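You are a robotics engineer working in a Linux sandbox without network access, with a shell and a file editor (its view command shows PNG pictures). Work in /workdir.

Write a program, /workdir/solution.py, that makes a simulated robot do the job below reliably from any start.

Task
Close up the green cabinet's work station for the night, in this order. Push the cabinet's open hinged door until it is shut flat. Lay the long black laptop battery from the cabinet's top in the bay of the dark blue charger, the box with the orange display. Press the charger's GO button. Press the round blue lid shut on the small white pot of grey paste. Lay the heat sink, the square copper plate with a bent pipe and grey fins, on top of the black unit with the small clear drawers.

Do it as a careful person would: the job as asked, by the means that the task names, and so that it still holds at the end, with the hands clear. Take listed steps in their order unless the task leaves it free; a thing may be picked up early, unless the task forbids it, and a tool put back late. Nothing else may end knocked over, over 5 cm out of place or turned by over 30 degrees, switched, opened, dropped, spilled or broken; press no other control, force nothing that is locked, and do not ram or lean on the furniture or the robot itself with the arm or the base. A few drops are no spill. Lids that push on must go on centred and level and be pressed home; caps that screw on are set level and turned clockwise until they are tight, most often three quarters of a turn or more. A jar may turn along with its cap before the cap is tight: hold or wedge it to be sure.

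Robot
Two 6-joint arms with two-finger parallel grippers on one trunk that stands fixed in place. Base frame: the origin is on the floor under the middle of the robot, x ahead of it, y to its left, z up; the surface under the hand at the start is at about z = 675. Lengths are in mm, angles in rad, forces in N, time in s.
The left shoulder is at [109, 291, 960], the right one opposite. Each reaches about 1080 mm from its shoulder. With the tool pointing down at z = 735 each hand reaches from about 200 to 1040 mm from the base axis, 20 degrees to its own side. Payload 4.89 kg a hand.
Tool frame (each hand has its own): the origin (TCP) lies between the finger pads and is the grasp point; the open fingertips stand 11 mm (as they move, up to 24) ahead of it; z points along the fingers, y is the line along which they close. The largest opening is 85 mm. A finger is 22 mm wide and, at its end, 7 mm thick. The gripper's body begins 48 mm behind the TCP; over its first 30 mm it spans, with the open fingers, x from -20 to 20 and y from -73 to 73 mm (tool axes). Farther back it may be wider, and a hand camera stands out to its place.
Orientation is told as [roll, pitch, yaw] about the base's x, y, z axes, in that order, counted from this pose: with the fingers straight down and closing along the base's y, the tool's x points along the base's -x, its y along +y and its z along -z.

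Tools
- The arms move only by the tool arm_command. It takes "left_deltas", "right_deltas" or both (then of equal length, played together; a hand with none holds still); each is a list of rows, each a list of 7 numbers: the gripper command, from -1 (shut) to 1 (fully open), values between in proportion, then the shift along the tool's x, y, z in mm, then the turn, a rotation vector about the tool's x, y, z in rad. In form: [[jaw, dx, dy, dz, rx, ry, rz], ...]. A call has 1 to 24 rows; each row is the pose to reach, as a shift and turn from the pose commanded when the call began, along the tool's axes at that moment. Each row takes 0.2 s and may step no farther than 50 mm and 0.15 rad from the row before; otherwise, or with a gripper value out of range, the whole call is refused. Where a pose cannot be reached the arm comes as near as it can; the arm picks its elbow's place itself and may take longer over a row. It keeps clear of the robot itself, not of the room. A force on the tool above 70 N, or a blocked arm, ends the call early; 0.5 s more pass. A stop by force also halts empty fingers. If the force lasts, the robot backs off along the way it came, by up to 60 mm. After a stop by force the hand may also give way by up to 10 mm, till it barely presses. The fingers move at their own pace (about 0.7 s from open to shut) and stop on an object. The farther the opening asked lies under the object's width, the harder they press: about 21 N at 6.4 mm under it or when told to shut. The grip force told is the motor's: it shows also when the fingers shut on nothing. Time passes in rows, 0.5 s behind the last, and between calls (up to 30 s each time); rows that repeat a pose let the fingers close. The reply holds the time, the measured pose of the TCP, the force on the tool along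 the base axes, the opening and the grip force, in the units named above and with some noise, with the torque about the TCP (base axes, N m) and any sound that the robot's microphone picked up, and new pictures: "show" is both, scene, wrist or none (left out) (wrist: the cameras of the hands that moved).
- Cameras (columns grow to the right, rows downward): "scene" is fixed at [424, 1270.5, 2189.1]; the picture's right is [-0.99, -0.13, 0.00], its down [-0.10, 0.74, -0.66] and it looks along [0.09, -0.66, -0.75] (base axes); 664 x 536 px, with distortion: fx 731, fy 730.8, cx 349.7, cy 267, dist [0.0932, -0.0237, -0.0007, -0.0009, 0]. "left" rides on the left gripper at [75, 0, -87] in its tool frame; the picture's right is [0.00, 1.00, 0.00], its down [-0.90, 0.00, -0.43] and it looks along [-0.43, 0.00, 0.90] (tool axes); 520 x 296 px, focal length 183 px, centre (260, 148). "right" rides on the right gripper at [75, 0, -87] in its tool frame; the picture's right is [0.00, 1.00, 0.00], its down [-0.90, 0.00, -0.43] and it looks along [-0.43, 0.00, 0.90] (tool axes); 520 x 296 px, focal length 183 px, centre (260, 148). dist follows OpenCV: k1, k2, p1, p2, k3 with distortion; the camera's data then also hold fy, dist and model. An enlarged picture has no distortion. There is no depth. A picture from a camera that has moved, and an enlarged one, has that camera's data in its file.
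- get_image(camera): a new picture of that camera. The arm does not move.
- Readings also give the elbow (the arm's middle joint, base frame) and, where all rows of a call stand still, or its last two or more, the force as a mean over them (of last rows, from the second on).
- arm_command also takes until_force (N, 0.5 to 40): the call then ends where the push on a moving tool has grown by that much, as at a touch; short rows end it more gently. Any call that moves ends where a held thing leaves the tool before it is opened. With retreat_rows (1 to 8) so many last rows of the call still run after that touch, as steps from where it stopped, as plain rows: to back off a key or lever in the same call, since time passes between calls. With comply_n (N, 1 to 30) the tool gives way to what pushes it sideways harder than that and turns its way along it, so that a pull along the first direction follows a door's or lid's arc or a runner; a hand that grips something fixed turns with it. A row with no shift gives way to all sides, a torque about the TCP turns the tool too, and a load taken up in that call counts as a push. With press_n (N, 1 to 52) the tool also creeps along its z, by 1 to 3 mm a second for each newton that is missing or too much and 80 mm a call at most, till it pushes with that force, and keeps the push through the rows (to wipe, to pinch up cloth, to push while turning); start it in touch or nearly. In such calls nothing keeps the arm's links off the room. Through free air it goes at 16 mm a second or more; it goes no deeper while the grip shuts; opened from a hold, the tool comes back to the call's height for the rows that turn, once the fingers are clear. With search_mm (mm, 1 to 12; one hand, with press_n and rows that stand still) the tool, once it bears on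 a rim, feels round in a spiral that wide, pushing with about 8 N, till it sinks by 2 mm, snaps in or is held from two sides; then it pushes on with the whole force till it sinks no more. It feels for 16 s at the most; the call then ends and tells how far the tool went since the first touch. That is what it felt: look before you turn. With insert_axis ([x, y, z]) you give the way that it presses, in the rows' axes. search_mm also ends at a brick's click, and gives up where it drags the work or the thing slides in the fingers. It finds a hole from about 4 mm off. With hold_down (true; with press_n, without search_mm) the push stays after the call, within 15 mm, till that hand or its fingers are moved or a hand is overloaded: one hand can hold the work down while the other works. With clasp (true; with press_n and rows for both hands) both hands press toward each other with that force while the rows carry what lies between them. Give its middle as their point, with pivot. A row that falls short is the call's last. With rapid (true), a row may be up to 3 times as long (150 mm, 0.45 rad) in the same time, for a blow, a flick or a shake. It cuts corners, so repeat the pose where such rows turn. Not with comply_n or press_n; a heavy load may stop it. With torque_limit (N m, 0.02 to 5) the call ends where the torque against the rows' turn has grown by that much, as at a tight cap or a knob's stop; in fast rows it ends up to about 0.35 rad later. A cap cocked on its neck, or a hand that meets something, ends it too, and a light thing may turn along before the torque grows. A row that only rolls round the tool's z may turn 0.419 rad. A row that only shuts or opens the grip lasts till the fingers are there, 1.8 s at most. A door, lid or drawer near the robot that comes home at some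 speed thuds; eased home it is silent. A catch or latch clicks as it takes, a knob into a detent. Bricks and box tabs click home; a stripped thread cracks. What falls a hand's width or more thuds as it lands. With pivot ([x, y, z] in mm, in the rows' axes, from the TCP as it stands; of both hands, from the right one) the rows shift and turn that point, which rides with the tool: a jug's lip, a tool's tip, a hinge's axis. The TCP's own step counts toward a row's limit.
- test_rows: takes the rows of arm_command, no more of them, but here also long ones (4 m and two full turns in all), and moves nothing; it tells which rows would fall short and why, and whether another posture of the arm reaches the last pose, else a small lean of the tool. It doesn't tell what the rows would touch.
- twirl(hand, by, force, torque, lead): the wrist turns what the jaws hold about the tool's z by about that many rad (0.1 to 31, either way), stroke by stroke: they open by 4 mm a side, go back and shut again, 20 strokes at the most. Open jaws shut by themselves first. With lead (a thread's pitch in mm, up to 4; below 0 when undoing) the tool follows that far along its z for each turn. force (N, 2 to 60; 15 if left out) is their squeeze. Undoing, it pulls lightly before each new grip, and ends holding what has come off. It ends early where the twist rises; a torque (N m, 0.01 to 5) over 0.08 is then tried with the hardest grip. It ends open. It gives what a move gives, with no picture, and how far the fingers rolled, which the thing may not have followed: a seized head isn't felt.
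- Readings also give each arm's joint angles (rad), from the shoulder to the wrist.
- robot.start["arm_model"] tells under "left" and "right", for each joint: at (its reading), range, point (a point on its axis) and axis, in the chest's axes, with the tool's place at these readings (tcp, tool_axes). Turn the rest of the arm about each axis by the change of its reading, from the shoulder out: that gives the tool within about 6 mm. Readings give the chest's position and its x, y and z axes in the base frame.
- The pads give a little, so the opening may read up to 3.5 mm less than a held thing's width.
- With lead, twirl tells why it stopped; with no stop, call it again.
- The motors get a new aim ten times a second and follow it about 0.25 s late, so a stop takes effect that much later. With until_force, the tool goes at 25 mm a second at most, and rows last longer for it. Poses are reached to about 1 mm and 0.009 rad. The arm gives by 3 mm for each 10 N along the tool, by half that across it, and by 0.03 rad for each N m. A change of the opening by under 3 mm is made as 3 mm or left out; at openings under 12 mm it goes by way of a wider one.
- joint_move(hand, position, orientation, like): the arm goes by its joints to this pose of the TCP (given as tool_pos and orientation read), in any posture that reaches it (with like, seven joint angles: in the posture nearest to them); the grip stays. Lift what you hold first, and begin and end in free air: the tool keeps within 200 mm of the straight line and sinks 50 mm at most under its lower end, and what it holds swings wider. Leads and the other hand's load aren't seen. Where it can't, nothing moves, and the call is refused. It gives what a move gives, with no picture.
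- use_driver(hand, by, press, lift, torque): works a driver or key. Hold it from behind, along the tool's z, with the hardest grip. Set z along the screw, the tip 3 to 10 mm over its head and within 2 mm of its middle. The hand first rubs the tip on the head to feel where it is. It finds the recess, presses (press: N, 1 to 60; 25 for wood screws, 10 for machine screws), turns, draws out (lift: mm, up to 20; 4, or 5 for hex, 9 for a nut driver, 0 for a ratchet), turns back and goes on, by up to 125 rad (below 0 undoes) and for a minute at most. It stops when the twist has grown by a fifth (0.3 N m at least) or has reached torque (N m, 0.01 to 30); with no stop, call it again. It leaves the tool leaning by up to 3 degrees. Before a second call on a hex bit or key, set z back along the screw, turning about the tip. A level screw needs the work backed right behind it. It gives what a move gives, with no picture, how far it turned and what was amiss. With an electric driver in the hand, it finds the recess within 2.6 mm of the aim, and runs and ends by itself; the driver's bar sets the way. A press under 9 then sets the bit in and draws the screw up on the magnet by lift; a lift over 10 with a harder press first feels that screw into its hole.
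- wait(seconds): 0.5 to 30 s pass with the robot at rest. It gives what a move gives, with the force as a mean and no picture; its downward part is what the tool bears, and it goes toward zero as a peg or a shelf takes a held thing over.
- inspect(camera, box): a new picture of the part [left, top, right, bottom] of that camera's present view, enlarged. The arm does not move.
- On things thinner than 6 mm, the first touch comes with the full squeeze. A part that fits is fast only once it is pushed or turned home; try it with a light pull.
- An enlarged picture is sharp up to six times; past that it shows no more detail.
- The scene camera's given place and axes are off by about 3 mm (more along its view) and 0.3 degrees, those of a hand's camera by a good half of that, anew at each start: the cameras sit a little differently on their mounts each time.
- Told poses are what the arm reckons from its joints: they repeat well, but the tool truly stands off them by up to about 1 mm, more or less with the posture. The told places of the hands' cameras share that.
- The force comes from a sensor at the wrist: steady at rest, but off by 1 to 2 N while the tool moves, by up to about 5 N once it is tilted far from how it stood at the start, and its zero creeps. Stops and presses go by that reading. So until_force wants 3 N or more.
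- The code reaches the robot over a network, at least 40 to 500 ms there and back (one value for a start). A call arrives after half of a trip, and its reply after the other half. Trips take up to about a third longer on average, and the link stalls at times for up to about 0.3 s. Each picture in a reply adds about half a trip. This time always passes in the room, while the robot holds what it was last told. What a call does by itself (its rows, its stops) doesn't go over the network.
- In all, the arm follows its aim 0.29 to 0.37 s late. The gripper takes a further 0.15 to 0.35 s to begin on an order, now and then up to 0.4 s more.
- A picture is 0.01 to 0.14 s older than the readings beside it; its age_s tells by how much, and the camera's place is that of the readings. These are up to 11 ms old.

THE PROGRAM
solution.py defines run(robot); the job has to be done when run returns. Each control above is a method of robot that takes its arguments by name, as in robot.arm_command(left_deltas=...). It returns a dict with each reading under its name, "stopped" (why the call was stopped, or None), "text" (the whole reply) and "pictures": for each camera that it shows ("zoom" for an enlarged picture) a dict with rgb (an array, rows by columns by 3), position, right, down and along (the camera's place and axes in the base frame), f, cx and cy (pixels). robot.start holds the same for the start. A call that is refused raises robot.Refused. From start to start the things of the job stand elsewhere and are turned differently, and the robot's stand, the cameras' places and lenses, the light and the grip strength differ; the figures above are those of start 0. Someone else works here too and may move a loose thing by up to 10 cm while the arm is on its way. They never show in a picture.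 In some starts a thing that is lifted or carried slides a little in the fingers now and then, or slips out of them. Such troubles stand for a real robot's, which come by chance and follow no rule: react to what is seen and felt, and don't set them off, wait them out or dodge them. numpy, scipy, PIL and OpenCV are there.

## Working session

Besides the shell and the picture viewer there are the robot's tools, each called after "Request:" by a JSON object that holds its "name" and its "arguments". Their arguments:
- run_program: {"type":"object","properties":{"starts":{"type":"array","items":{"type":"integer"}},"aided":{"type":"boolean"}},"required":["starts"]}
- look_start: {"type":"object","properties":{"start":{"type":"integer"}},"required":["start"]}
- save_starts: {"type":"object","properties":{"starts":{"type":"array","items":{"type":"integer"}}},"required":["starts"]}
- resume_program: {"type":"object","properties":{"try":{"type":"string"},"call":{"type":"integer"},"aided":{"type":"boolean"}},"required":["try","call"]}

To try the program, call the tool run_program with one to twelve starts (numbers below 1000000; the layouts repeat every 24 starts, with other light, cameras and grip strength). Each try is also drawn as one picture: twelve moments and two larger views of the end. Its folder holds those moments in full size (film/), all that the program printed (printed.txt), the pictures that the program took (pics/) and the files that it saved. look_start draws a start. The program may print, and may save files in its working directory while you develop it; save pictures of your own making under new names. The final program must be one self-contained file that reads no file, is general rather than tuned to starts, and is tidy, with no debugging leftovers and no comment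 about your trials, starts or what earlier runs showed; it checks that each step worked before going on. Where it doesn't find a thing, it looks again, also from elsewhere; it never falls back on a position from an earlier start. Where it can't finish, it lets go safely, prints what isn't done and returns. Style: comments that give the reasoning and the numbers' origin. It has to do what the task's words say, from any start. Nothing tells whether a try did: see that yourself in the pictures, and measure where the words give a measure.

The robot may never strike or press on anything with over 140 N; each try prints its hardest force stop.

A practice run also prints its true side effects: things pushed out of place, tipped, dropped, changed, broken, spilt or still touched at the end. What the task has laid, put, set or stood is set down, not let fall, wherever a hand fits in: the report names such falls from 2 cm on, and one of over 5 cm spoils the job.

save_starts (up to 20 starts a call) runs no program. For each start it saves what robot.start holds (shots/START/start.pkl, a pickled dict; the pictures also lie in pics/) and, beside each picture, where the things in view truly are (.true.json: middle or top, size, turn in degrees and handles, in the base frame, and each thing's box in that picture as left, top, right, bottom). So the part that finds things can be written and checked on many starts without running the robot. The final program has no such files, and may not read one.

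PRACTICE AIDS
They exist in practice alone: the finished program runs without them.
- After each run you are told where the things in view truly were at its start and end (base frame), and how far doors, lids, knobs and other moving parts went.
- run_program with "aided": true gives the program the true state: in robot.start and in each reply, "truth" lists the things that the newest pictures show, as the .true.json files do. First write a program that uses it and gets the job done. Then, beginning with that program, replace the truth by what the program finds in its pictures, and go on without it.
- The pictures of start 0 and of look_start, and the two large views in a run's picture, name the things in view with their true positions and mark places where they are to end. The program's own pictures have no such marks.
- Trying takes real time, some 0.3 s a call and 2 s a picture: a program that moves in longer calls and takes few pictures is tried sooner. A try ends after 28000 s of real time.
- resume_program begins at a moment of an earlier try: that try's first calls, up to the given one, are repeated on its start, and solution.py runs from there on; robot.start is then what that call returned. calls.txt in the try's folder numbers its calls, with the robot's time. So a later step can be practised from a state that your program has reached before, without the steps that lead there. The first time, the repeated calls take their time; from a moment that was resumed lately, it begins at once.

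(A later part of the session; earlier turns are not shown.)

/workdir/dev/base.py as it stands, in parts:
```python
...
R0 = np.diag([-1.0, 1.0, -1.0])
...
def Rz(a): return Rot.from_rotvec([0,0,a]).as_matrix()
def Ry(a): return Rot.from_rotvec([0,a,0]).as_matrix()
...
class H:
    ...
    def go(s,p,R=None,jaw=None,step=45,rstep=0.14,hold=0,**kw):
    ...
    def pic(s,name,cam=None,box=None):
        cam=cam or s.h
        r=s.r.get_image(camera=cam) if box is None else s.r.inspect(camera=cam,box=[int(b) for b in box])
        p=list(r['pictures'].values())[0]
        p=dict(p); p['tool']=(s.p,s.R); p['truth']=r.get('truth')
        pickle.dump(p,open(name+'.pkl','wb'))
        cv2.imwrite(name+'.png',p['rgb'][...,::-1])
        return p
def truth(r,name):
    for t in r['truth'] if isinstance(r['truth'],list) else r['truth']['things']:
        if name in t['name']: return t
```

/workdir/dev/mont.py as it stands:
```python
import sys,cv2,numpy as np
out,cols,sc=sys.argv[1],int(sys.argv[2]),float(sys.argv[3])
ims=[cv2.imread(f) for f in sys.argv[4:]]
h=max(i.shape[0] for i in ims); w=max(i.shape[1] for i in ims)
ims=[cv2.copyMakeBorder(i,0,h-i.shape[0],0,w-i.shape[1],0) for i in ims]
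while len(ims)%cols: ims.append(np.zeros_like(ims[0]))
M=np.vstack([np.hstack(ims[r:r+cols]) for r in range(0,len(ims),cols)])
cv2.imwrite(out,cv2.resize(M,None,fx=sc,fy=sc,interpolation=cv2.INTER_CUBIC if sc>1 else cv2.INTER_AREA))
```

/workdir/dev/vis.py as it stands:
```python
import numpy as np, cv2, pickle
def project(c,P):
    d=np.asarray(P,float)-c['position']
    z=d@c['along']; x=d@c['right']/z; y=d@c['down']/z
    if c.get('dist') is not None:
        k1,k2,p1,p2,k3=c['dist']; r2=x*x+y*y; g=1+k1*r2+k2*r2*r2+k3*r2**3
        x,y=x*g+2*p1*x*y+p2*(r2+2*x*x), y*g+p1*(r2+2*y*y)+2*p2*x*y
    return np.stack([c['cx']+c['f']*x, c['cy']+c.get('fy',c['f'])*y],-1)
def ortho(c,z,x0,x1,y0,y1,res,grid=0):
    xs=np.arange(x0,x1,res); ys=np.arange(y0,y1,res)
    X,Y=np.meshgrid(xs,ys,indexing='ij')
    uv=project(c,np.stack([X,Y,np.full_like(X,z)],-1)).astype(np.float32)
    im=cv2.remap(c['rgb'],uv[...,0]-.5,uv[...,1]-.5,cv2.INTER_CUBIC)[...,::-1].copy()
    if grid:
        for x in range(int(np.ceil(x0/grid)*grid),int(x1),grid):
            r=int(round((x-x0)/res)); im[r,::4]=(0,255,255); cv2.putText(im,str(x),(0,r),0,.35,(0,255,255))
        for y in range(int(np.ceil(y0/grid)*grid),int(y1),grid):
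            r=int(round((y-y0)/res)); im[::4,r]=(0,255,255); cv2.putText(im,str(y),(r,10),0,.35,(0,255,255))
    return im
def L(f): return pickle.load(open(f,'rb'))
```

View /workdir/dev/m.png

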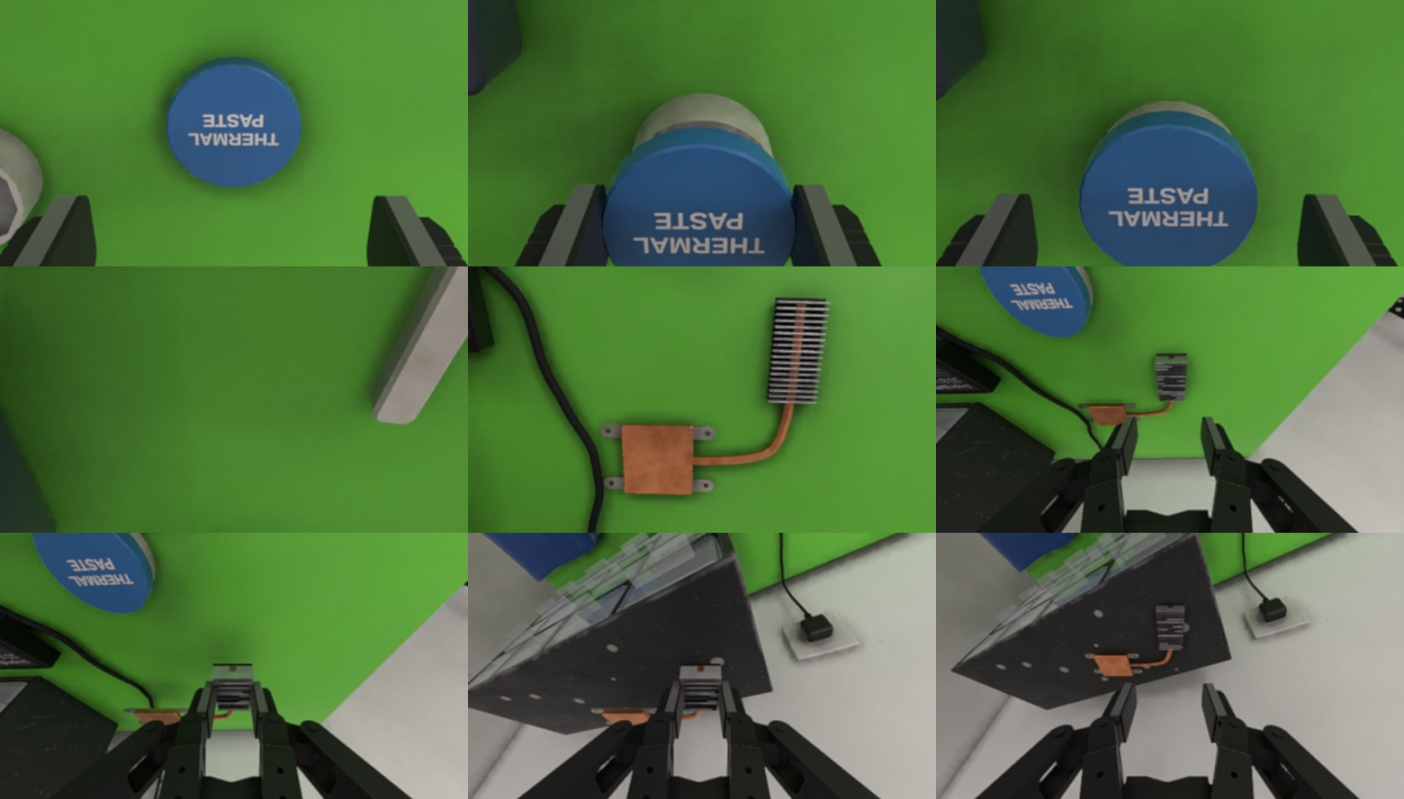

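```bash
cd /workdir; python3 -c "
import sys; sys.path.insert(0,'dev')
from vis import *
a=ortho(L('runs/007_start0/hs0.pkl'),686,760,910,260,420,.3,10)
b=ortho(L('runs/007_start0/hs0.pkl'),680,760,910,260,420,.3,10)
c=ortho(L('runs/003_start0/door.pkl'),675,360,530,100,560,460/1068,20)
print(L('runs/003_start0/door.pkl')['position'],L('runs/007_start0/hs0.pkl')['position'])
cv2.imwrite('dev/m.png',np.vstack([np.hstack([a,b])[:,:1066],c[:,:1066]]))
"
```

```text
[432.  328.4 999.6] [801.5 337.4 947.7]
```

View /workdir/dev/m.png

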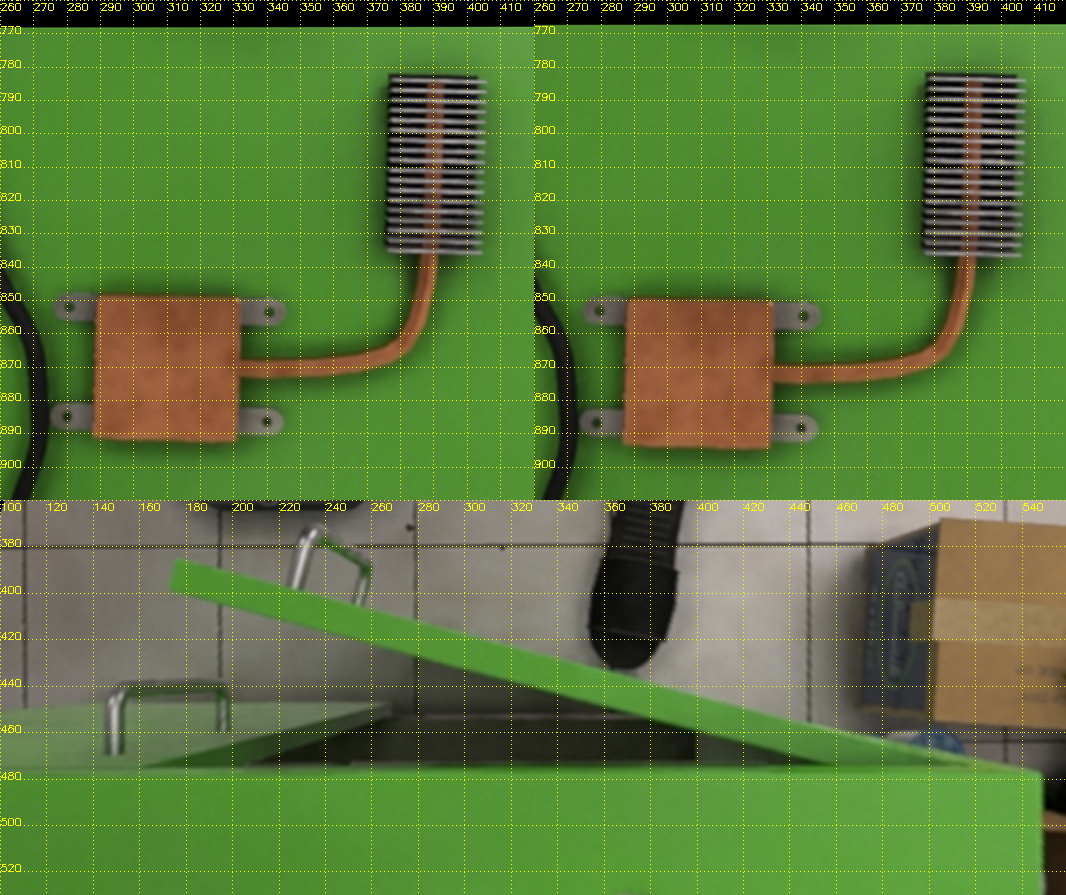

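```bash
cd /workdir; cat > dev/e5.py <<'E'
def tool(yaw,tilt=0): return Rz(np.radians(yaw))@Ry(-np.radians(tilt))@R0
def run(robot):
    h=H(robot)
    dy=truth(robot.start,'bay')['top'][1]-150
    pickle.dump(robot.start,open('start.pkl','wb'))
    h.go([640,330+dy,1063],R0); h.pic('survey')
    R=tool(0,-20); h.go(np.array([477,250+dy,1130])-R@[75,0,-87],R); h.pic('door')
E
cat dev/base.py dev/vis.py dev/e5.py > solution.py
```

```text
(no output)
```

Request:
{"name": "run_program", "arguments": {"starts": [1,2,7,10,12,15,17,19], "aided": true}}

```text
start 1: the program ran to its end; ended at 3 s after 4 calls; force stops 0; side effects: none; picture: runs/008_start1/film.png
truly, at the start (base frame, mm): green cabinet left door middle [436.0, 243.0, 341.0], turned to 15.0 degrees (shut 0.0, open 100.0); high-capacity spare battery middle [811.0, -3.0, 686.0], turned 91.0 degrees; battery charger bay top [655.0, 50.0, 693.0], turned -90.0 degrees; charge button middle [606.0, -30.0, 707.0], slid to -0.0 (shut 0.0, open 2.0); thermal paste pot middle [731.0, 222.0, 685.0], turned -101.0 degrees; copper heat sink middle [950.0, 260.0, 680.0], turned 21.0 degrees; small parts cabinet top top [920.0, -140.0, 975.0], turned -90.0 degrees
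truly, at the end (base frame, mm): green cabinet left door middle [436.0, 243.0, 341.0], turned to 15.0 degrees (shut 0.0, open 100.0); high-capacity spare battery middle [811.0, -3.0, 686.0], turned 91.0 degrees; battery charger bay top [655.0, 50.0, 693.0], turned -90.0 degrees; charge button middle [606.0, -30.0, 707.0], slid to -0.0 (shut 0.0, open 2.0); thermal paste pot middle [731.0, 222.0, 685.0], turned -101.0 degrees; copper heat sink middle [950.0, 260.0, 680.0], turned 21.0 degrees; small parts cabinet top top [920.0, -140.0, 975.0], turned -90.0 degrees; battery charger middle [638.0, 50.0, 690.0], turned -90.0 degrees; plastic paste spreader middle [583.0, 264.0, 678.0], turned -10.0 degrees; paste pot lid middle [700.0, 320.0, 680.0], turned -90.0 degrees; top left small parts cabinet drawer middle [915.0, 5.0, 923.0], slid to 0.0 (shut 0.0, open 125.0)
truly, parts that move: green cabinet left door turns from 0 (shut) to 100 (open) degrees: 15 at the start, 15 to 15 on the way, 15 at the end; charge button slides from 0 (shut) to 2 (open) mm: -0 at the start, -0 to -0 on the way, -0 at the end; top left small parts cabinet drawer slides from 0 (shut) to 125 (open) mm: 0 at the start, 0 to 0 on the way, 0 at the end; second left small parts cabinet drawer slides from 0 (shut) to 125 (open) mm: 0 at the start, 0 to 0 on the way, 0 at the end; top second small parts cabinet drawer slides from 0 (shut) to 125 (open) mm: 0 at the start, 0 to 0 on the way, 0 at the end

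start 2: the program ran to its end; ended at 4 s after 4 calls; force stops 0; side effects: none; picture: runs/008_start2/film.png
truly, at the start (base frame, mm): green cabinet left door middle [436.0, 393.0, 341.0], turned to 15.0 degrees (shut 0.0, open 100.0); high-capacity spare battery middle [797.0, 183.0, 684.0], turned -114.0 degrees; battery charger bay top [654.0, 200.0, 693.0], turned -90.0 degrees; charge button middle [606.0, 120.0, 707.0], slid to -0.0 (shut 0.0, open 2.0); thermal paste pot middle [521.0, 322.0, 685.0], turned -140.0 degrees; copper heat sink middle [834.0, 413.0, 680.0], turned -168.0 degrees; small parts cabinet top top [920.0, 10.0, 975.0], turned -90.0 degrees
truly, at the end (base frame, mm): green cabinet left door middle [436.0, 393.0, 341.0], turned to 15.0 degrees (shut 0.0, open 100.0); high-capacity spare battery middle [797.0, 183.0, 684.0], turned -114.0 degrees; battery charger bay top [654.0, 200.0, 693.0], turned -90.0 degrees; charge button middle [606.0, 120.0, 707.0], slid to -0.0 (shut 0.0, open 2.0); thermal paste pot middle [521.0, 322.0, 685.0], turned -140.0 degrees; copper heat sink middle [834.0, 413.0, 680.0], turned -168.0 degrees; battery charger middle [637.0, 200.0, 690.0], turned -90.0 degrees; plastic paste spreader middle [583.0, 414.0, 678.0], turned -10.0 degrees; paste pot lid middle [700.0, 470.0, 680.0], turned -90.0 degrees; top left small parts cabinet drawer middle [915.0, 155.0, 923.0], slid to 0.0 (shut 0.0, open 125.0)
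truly, parts that move: green cabinet left door turns from 0 (shut) to 100 (open) degrees: 15 at the start, 15 to 15 on the way, 15 at the end; charge button slides from 0 (shut) to 2 (open) mm: -0 at the start, -0 to -0 on the way, -0 at the end; top left small parts cabinet drawer slides from 0 (shut) to 125 (open) mm: 0 at the start, 0 to 0 on the way, 0 at the end; second left small parts cabinet drawer slides from 0 (shut) to 125 (open) mm: 0 at the start, 0 to 0 on the way, 0 at the end; top second small parts cabinet drawer slides from 0 (shut) to 125 (open) mm: 0 at the start, 0 to 0 on the way, 0 at the end

start 7: the program ran to its end; ended at 6 s after 4 calls; force stops 0; side effects: none; picture: runs/008_start7/film.png
truly, at the start (base frame, mm): green cabinet left door middle [436.0, 343.0, 341.0], turned to 15.0 degrees (shut 0.0, open 100.0); high-capacity spare battery middle [828.0, 189.0, 684.0], turned -174.0 degrees; battery charger bay top [655.0, 150.0, 693.0], turned -90.0 degrees; charge button middle [606.0, 70.0, 707.0], slid to -0.0 (shut 0.0, open 2.0); thermal paste pot middle [536.0, 290.0, 685.0], turned -101.0 degrees; copper heat sink middle [836.0, 341.0, 680.0], turned -90.0 degrees; small parts cabinet top top [920.0, -40.0, 975.0], turned -90.0 degrees
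truly, at the end (base frame, mm): green cabinet left door middle [436.0, 343.0, 341.0], turned to 15.0 degrees (shut 0.0, open 100.0); high-capacity spare battery middle [828.0, 189.0, 684.0], turned -174.0 degrees; battery charger bay top [655.0, 150.0, 693.0], turned -90.0 degrees; charge button middle [606.0, 70.0, 707.0], slid to -0.0 (shut 0.0, open 2.0); thermal paste pot middle [536.0, 290.0, 685.0], turned -101.0 degrees; copper heat sink middle [836.0, 341.0, 680.0], turned -90.0 degrees; small parts cabinet top top [920.0, -40.0, 975.0], turned -90.0 degrees; battery charger middle [638.0, 150.0, 690.0], turned -90.0 degrees; plastic paste spreader middle [583.0, 364.0, 678.0], turned -10.0 degrees; paste pot lid middle [700.0, 420.0, 680.0], turned -90.0 degrees; top left small parts cabinet drawer middle [915.0, 105.0, 923.0], slid to 0.0 (shut 0.0, open 125.0)
truly, parts that move: green cabinet left door turns from 0 (shut) to 100 (open) degrees: 15 at the start, 15 to 15 on the way, 15 at the end; charge button slides from 0 (shut) to 2 (open) mm: -0 at the start, -0 to -0 on the way, -0 at the end; top left small parts cabinet drawer slides from 0 (shut) to 125 (open) mm: 0 at the start, 0 to 0 on the way, 0 at the end; second left small parts cabinet drawer slides from 0 (shut) to 125 (open) mm: 0 at the start, 0 to 0 on the way, 0 at the end; top second small parts cabinet drawer slides from 0 (shut) to 125 (open) mm: 0 at the start, 0 to 0 on the way, 0 at the end

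start 10: the program ran to its end; ended at 4 s after 4 calls; force stops 0; side effects: none; picture: runs/008_start10/film.png
truly, at the start (base frame, mm): green cabinet left door middle [436.0, 243.0, 341.0], turned to 15.0 degrees (shut 0.0, open 100.0); high-capacity spare battery middle [880.0, 98.0, 684.0], turned 6.0 degrees; battery charger bay top [655.0, 50.0, 693.0], turned -90.0 degrees; charge button middle [606.0, -30.0, 707.0], slid to -0.0 (shut 0.0, open 2.0); thermal paste pot middle [520.0, 186.0, 685.0], turned 60.0 degrees; copper heat sink middle [968.0, 261.0, 680.0], turned -68.0 degrees; small parts cabinet top top [920.0, -140.0, 975.0], turned -90.0 degrees
truly, at the end (base frame, mm): green cabinet left door middle [436.0, 243.0, 341.0], turned to 15.0 degrees (shut 0.0, open 100.0); high-capacity spare battery middle [880.0, 98.0, 684.0], turned 6.0 degrees; battery charger bay top [655.0, 50.0, 693.0], turned -90.0 degrees; charge button middle [606.0, -30.0, 707.0], slid to -0.0 (shut 0.0, open 2.0); thermal paste pot middle [520.0, 186.0, 685.0], turned 60.0 degrees; copper heat sink middle [968.0, 261.0, 680.0], turned -68.0 degrees; small parts cabinet top top [920.0, -140.0, 975.0], turned -90.0 degrees; battery charger middle [638.0, 50.0, 690.0], turned -90.0 degrees; plastic paste spreader middle [583.0, 264.0, 678.0], turned -10.0 degrees; paste pot lid middle [700.0, 320.0, 680.0], turned -90.0 degrees; top left small parts cabinet drawer middle [915.0, 5.0, 923.0], slid to 0.0 (shut 0.0, open 125.0)
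truly, parts that move: green cabinet left door turns from 0 (shut) to 100 (open) degrees: 15 at the start, 15 to 15 on the way, 15 at the end; charge button slides from 0 (shut) to 2 (open) mm: -0 at the start, -0 to -0 on the way, -0 at the end; top left small parts cabinet drawer slides from 0 (shut) to 125 (open) mm: 0 at the start, 0 to 0 on the way, 0 at the end; second left small parts cabinet drawer slides from 0 (shut) to 125 (open) mm: 0 at the start, 0 to 0 on the way, 0 at the end; top second small parts cabinet drawer slides from 0 (shut) to 125 (open) mm: 0 at the start, 0 to 0 on the way, 0 at the end

start 12: the program ran to its end; ended at 4 s after 4 calls; force stops 0; side effects: none; picture: runs/008_start12/film.png
truly, at the start (base frame, mm): green cabinet left door middle [436.0, 293.0, 341.0], turned to 15.0 degrees (shut 0.0, open 100.0); high-capacity spare battery middle [944.0, 141.0, 684.0], turned -5.0 degrees; battery charger bay top [655.0, 100.0, 693.0], turned -90.0 degrees; charge button middle [606.0, 20.0, 707.0], slid to -0.0 (shut 0.0, open 2.0); thermal paste pot middle [700.0, 300.0, 685.0], turned -90.0 degrees; copper heat sink middle [842.0, 308.0, 680.0], turned 8.0 degrees; small parts cabinet top top [920.0, -90.0, 975.0], turned -90.0 degrees
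truly, at the end (base frame, mm): green cabinet left door middle [436.0, 293.0, 341.0], turned to 15.0 degrees (shut 0.0, open 100.0); high-capacity spare battery middle [944.0, 141.0, 684.0], turned -5.0 degrees; battery charger bay top [655.0, 100.0, 693.0], turned -90.0 degrees; charge button middle [606.0, 20.0, 707.0], slid to -0.0 (shut 0.0, open 2.0); thermal paste pot middle [700.0, 300.0, 685.0], turned -90.0 degrees; copper heat sink middle [842.0, 308.0, 680.0], turned 8.0 degrees; small parts cabinet top top [920.0, -90.0, 975.0], turned -90.0 degrees; battery charger middle [638.0, 100.0, 690.0], turned -90.0 degrees; plastic paste spreader middle [583.0, 314.0, 678.0], turned -10.0 degrees; paste pot lid middle [700.0, 370.0, 680.0], turned -90.0 degrees; top left small parts cabinet drawer middle [915.0, 55.0, 923.0], slid to 0.0 (shut 0.0, open 125.0)
truly, parts that move: green cabinet left door turns from 0 (shut) to 100 (open) degrees: 15 at the start, 15 to 15 on the way, 15 at the end; charge button slides from 0 (shut) to 2 (open) mm: -0 at the start, -0 to -0 on the way, -0 at the end; top left small parts cabinet drawer slides from 0 (shut) to 125 (open) mm: 0 at the start, 0 to 0 on the way, 0 at the end; second left small parts cabinet drawer slides from 0 (shut) to 125 (open) mm: 0 at the start, 0 to 0 on the way, 0 at the end; top second small parts cabinet drawer slides from 0 (shut) to 125 (open) mm: 0 at the start, 0 to 0 on the way, 0 at the end

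start 15: the program ran to its end; ended at 4 s after 4 calls; force stops 0; side effects: none; picture: runs/008_start15/film.png
truly, at the start (base frame, mm): green cabinet left door middle [436.0, 343.0, 341.0], turned to 15.0 degrees (shut 0.0, open 100.0); high-capacity spare battery middle [763.0, 96.0, 687.0], turned 90.0 degrees; battery charger bay top [655.0, 150.0, 693.0], turned -90.0 degrees; charge button middle [606.0, 70.0, 707.0], slid to -0.0 (shut 0.0, open 2.0); thermal paste pot middle [805.0, 348.0, 685.0], turned 111.0 degrees; copper heat sink middle [971.0, 364.0, 680.0], turned -56.0 degrees; small parts cabinet top top [920.0, -40.0, 975.0], turned -90.0 degrees
truly, at the end (base frame, mm): green cabinet left door middle [436.0, 343.0, 341.0], turned to 15.0 degrees (shut 0.0, open 100.0); high-capacity spare battery middle [763.0, 96.0, 687.0], turned 90.0 degrees; battery charger bay top [655.0, 150.0, 693.0], turned -90.0 degrees; charge button middle [606.0, 70.0, 707.0], slid to -0.0 (shut 0.0, open 2.0); thermal paste pot middle [805.0, 348.0, 685.0], turned 111.0 degrees; copper heat sink middle [971.0, 364.0, 680.0], turned -56.0 degrees; small parts cabinet top top [920.0, -40.0, 975.0], turned -90.0 degrees; battery charger middle [638.0, 150.0, 690.0], turned -90.0 degrees; plastic paste spreader middle [583.0, 364.0, 678.0], turned -10.0 degrees; paste pot lid middle [700.0, 420.0, 680.0], turned -90.0 degrees; top left small parts cabinet drawer middle [915.0, 105.0, 923.0], slid to 0.0 (shut 0.0, open 125.0)
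truly, parts that move: green cabinet left door turns from 0 (shut) to 100 (open) degrees: 15 at the start, 15 to 15 on the way, 15 at the end; charge button slides from 0 (shut) to 2 (open) mm: -0 at the start, -0 to -0 on the way, -0 at the end; top left small parts cabinet drawer slides from 0 (shut) to 125 (open) mm: 0 at the start, 0 to 0 on the way, 0 at the end; second left small parts cabinet drawer slides from 0 (shut) to 125 (open) mm: 0 at the start, 0 to 0 on the way, 0 at the end; top second small parts cabinet drawer slides from 0 (shut) to 125 (open) mm: 0 at the start, 0 to 0 on the way, 0 at the end

start 17: the program ran to its end; ended at 4 s after 4 calls; force stops 0; side effects: none; picture: runs/008_start17/film.png
truly, at the start (base frame, mm): green cabinet left door middle [436.0, 343.0, 341.0], turned to 15.0 degrees (shut 0.0, open 100.0); high-capacity spare battery middle [788.0, 107.0, 687.0], turned 101.0 degrees; battery charger bay top [655.0, 150.0, 693.0], turned -90.0 degrees; charge button middle [606.0, 70.0, 707.0], slid to -0.0 (shut 0.0, open 2.0); thermal paste pot middle [737.0, 321.0, 685.0], turned -140.0 degrees; copper heat sink middle [909.0, 362.0, 680.0], turned -146.0 degrees; small parts cabinet top top [920.0, -40.0, 975.0], turned -90.0 degrees
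truly, at the end (base frame, mm): green cabinet left door middle [436.0, 343.0, 341.0], turned to 15.0 degrees (shut 0.0, open 100.0); high-capacity spare battery middle [788.0, 107.0, 687.0], turned 101.0 degrees; battery charger bay top [655.0, 150.0, 693.0], turned -90.0 degrees; charge button middle [606.0, 70.0, 707.0], slid to -0.0 (shut 0.0, open 2.0); thermal paste pot middle [737.0, 321.0, 685.0], turned -140.0 degrees; copper heat sink middle [909.0, 362.0, 680.0], turned -146.0 degrees; small parts cabinet top top [920.0, -40.0, 975.0], turned -90.0 degrees; battery charger middle [638.0, 150.0, 690.0], turned -90.0 degrees; plastic paste spreader middle [583.0, 364.0, 678.0], turned -10.0 degrees; paste pot lid middle [700.0, 420.0, 680.0], turned -90.0 degrees; top left small parts cabinet drawer middle [915.0, 105.0, 923.0], slid to 0.0 (shut 0.0, open 125.0)
truly, parts that move: green cabinet left door turns from 0 (shut) to 100 (open) degrees: 15 at the start, 15 to 15 on the way, 15 at the end; charge button slides from 0 (shut) to 2 (open) mm: -0 at the start, -0 to -0 on the way, -0 at the end; top left small parts cabinet drawer slides from 0 (shut) to 125 (open) mm: 0 at the start, 0 to 0 on the way, 0 at the end; second left small parts cabinet drawer slides from 0 (shut) to 125 (open) mm: 0 at the start, 0 to 0 on the way, 0 at the end; top second small parts cabinet drawer slides from 0 (shut) to 125 (open) mm: 0 at the start, 0 to 0 on the way, 0 at the end

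start 19: the program ran to its end; ended at 4 s after 4 calls; force stops 0; side effects: none; picture: runs/008_start19/film.png
truly, at the start (base frame, mm): green cabinet left door middle [436.0, 293.0, 341.0], turned to 15.0 degrees (shut 0.0, open 100.0); high-capacity spare battery middle [797.0, 83.0, 684.0], turned -114.0 degrees; battery charger bay top [654.0, 100.0, 693.0], turned -90.0 degrees; charge button middle [606.0, 20.0, 707.0], slid to -0.0 (shut 0.0, open 2.0); thermal paste pot middle [508.0, 221.0, 685.0], turned -44.0 degrees; copper heat sink middle [823.0, 326.0, 680.0], turned -19.0 degrees; small parts cabinet top top [920.0, -90.0, 975.0], turned -90.0 degrees
truly, at the end (base frame, mm): green cabinet left door middle [436.0, 293.0, 341.0], turned to 15.0 degrees (shut 0.0, open 100.0); high-capacity spare battery middle [797.0, 83.0, 684.0], turned -114.0 degrees; battery charger bay top [654.0, 100.0, 693.0], turned -90.0 degrees; charge button middle [606.0, 20.0, 707.0], slid to -0.0 (shut 0.0, open 2.0); thermal paste pot middle [508.0, 221.0, 685.0], turned -44.0 degrees; copper heat sink middle [823.0, 326.0, 680.0], turned -19.0 degrees; battery charger middle [637.0, 100.0, 690.0], turned -90.0 degrees; plastic paste spreader middle [583.0, 314.0, 678.0], turned -10.0 degrees; paste pot lid middle [700.0, 370.0, 680.0], turned -90.0 degrees; top left small parts cabinet drawer middle [915.0, 55.0, 923.0], slid to 0.0 (shut 0.0, open 125.0)
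truly, parts that move: green cabinet left door turns from 0 (shut) to 100 (open) degrees: 15 at the start, 15 to 15 on the way, 15 at the end; charge button slides from 0 (shut) to 2 (open) mm: -0 at the start, -0 to -0 on the way, -0 at the end; top left small parts cabinet drawer slides from 0 (shut) to 125 (open) mm: 0 at the start, 0 to 0 on the way, 0 at the end; second left small parts cabinet drawer slides from 0 (shut) to 125 (open) mm: 0 at the start, 0 to 0 on the way, 0 at the end; top second small parts cabinet drawer slides from 0 (shut) to 125 (open) mm: 0 at the start, 0 to 0 on the way, 0 at the end
```

```bash
cd /workdir; python3 dev/mont.py dev/m.png 3 1 runs/008_start{1,2,10,12,15,19}/survey.png runs/008_start{1,7,17}/door.png
```

```text
(no output)
```

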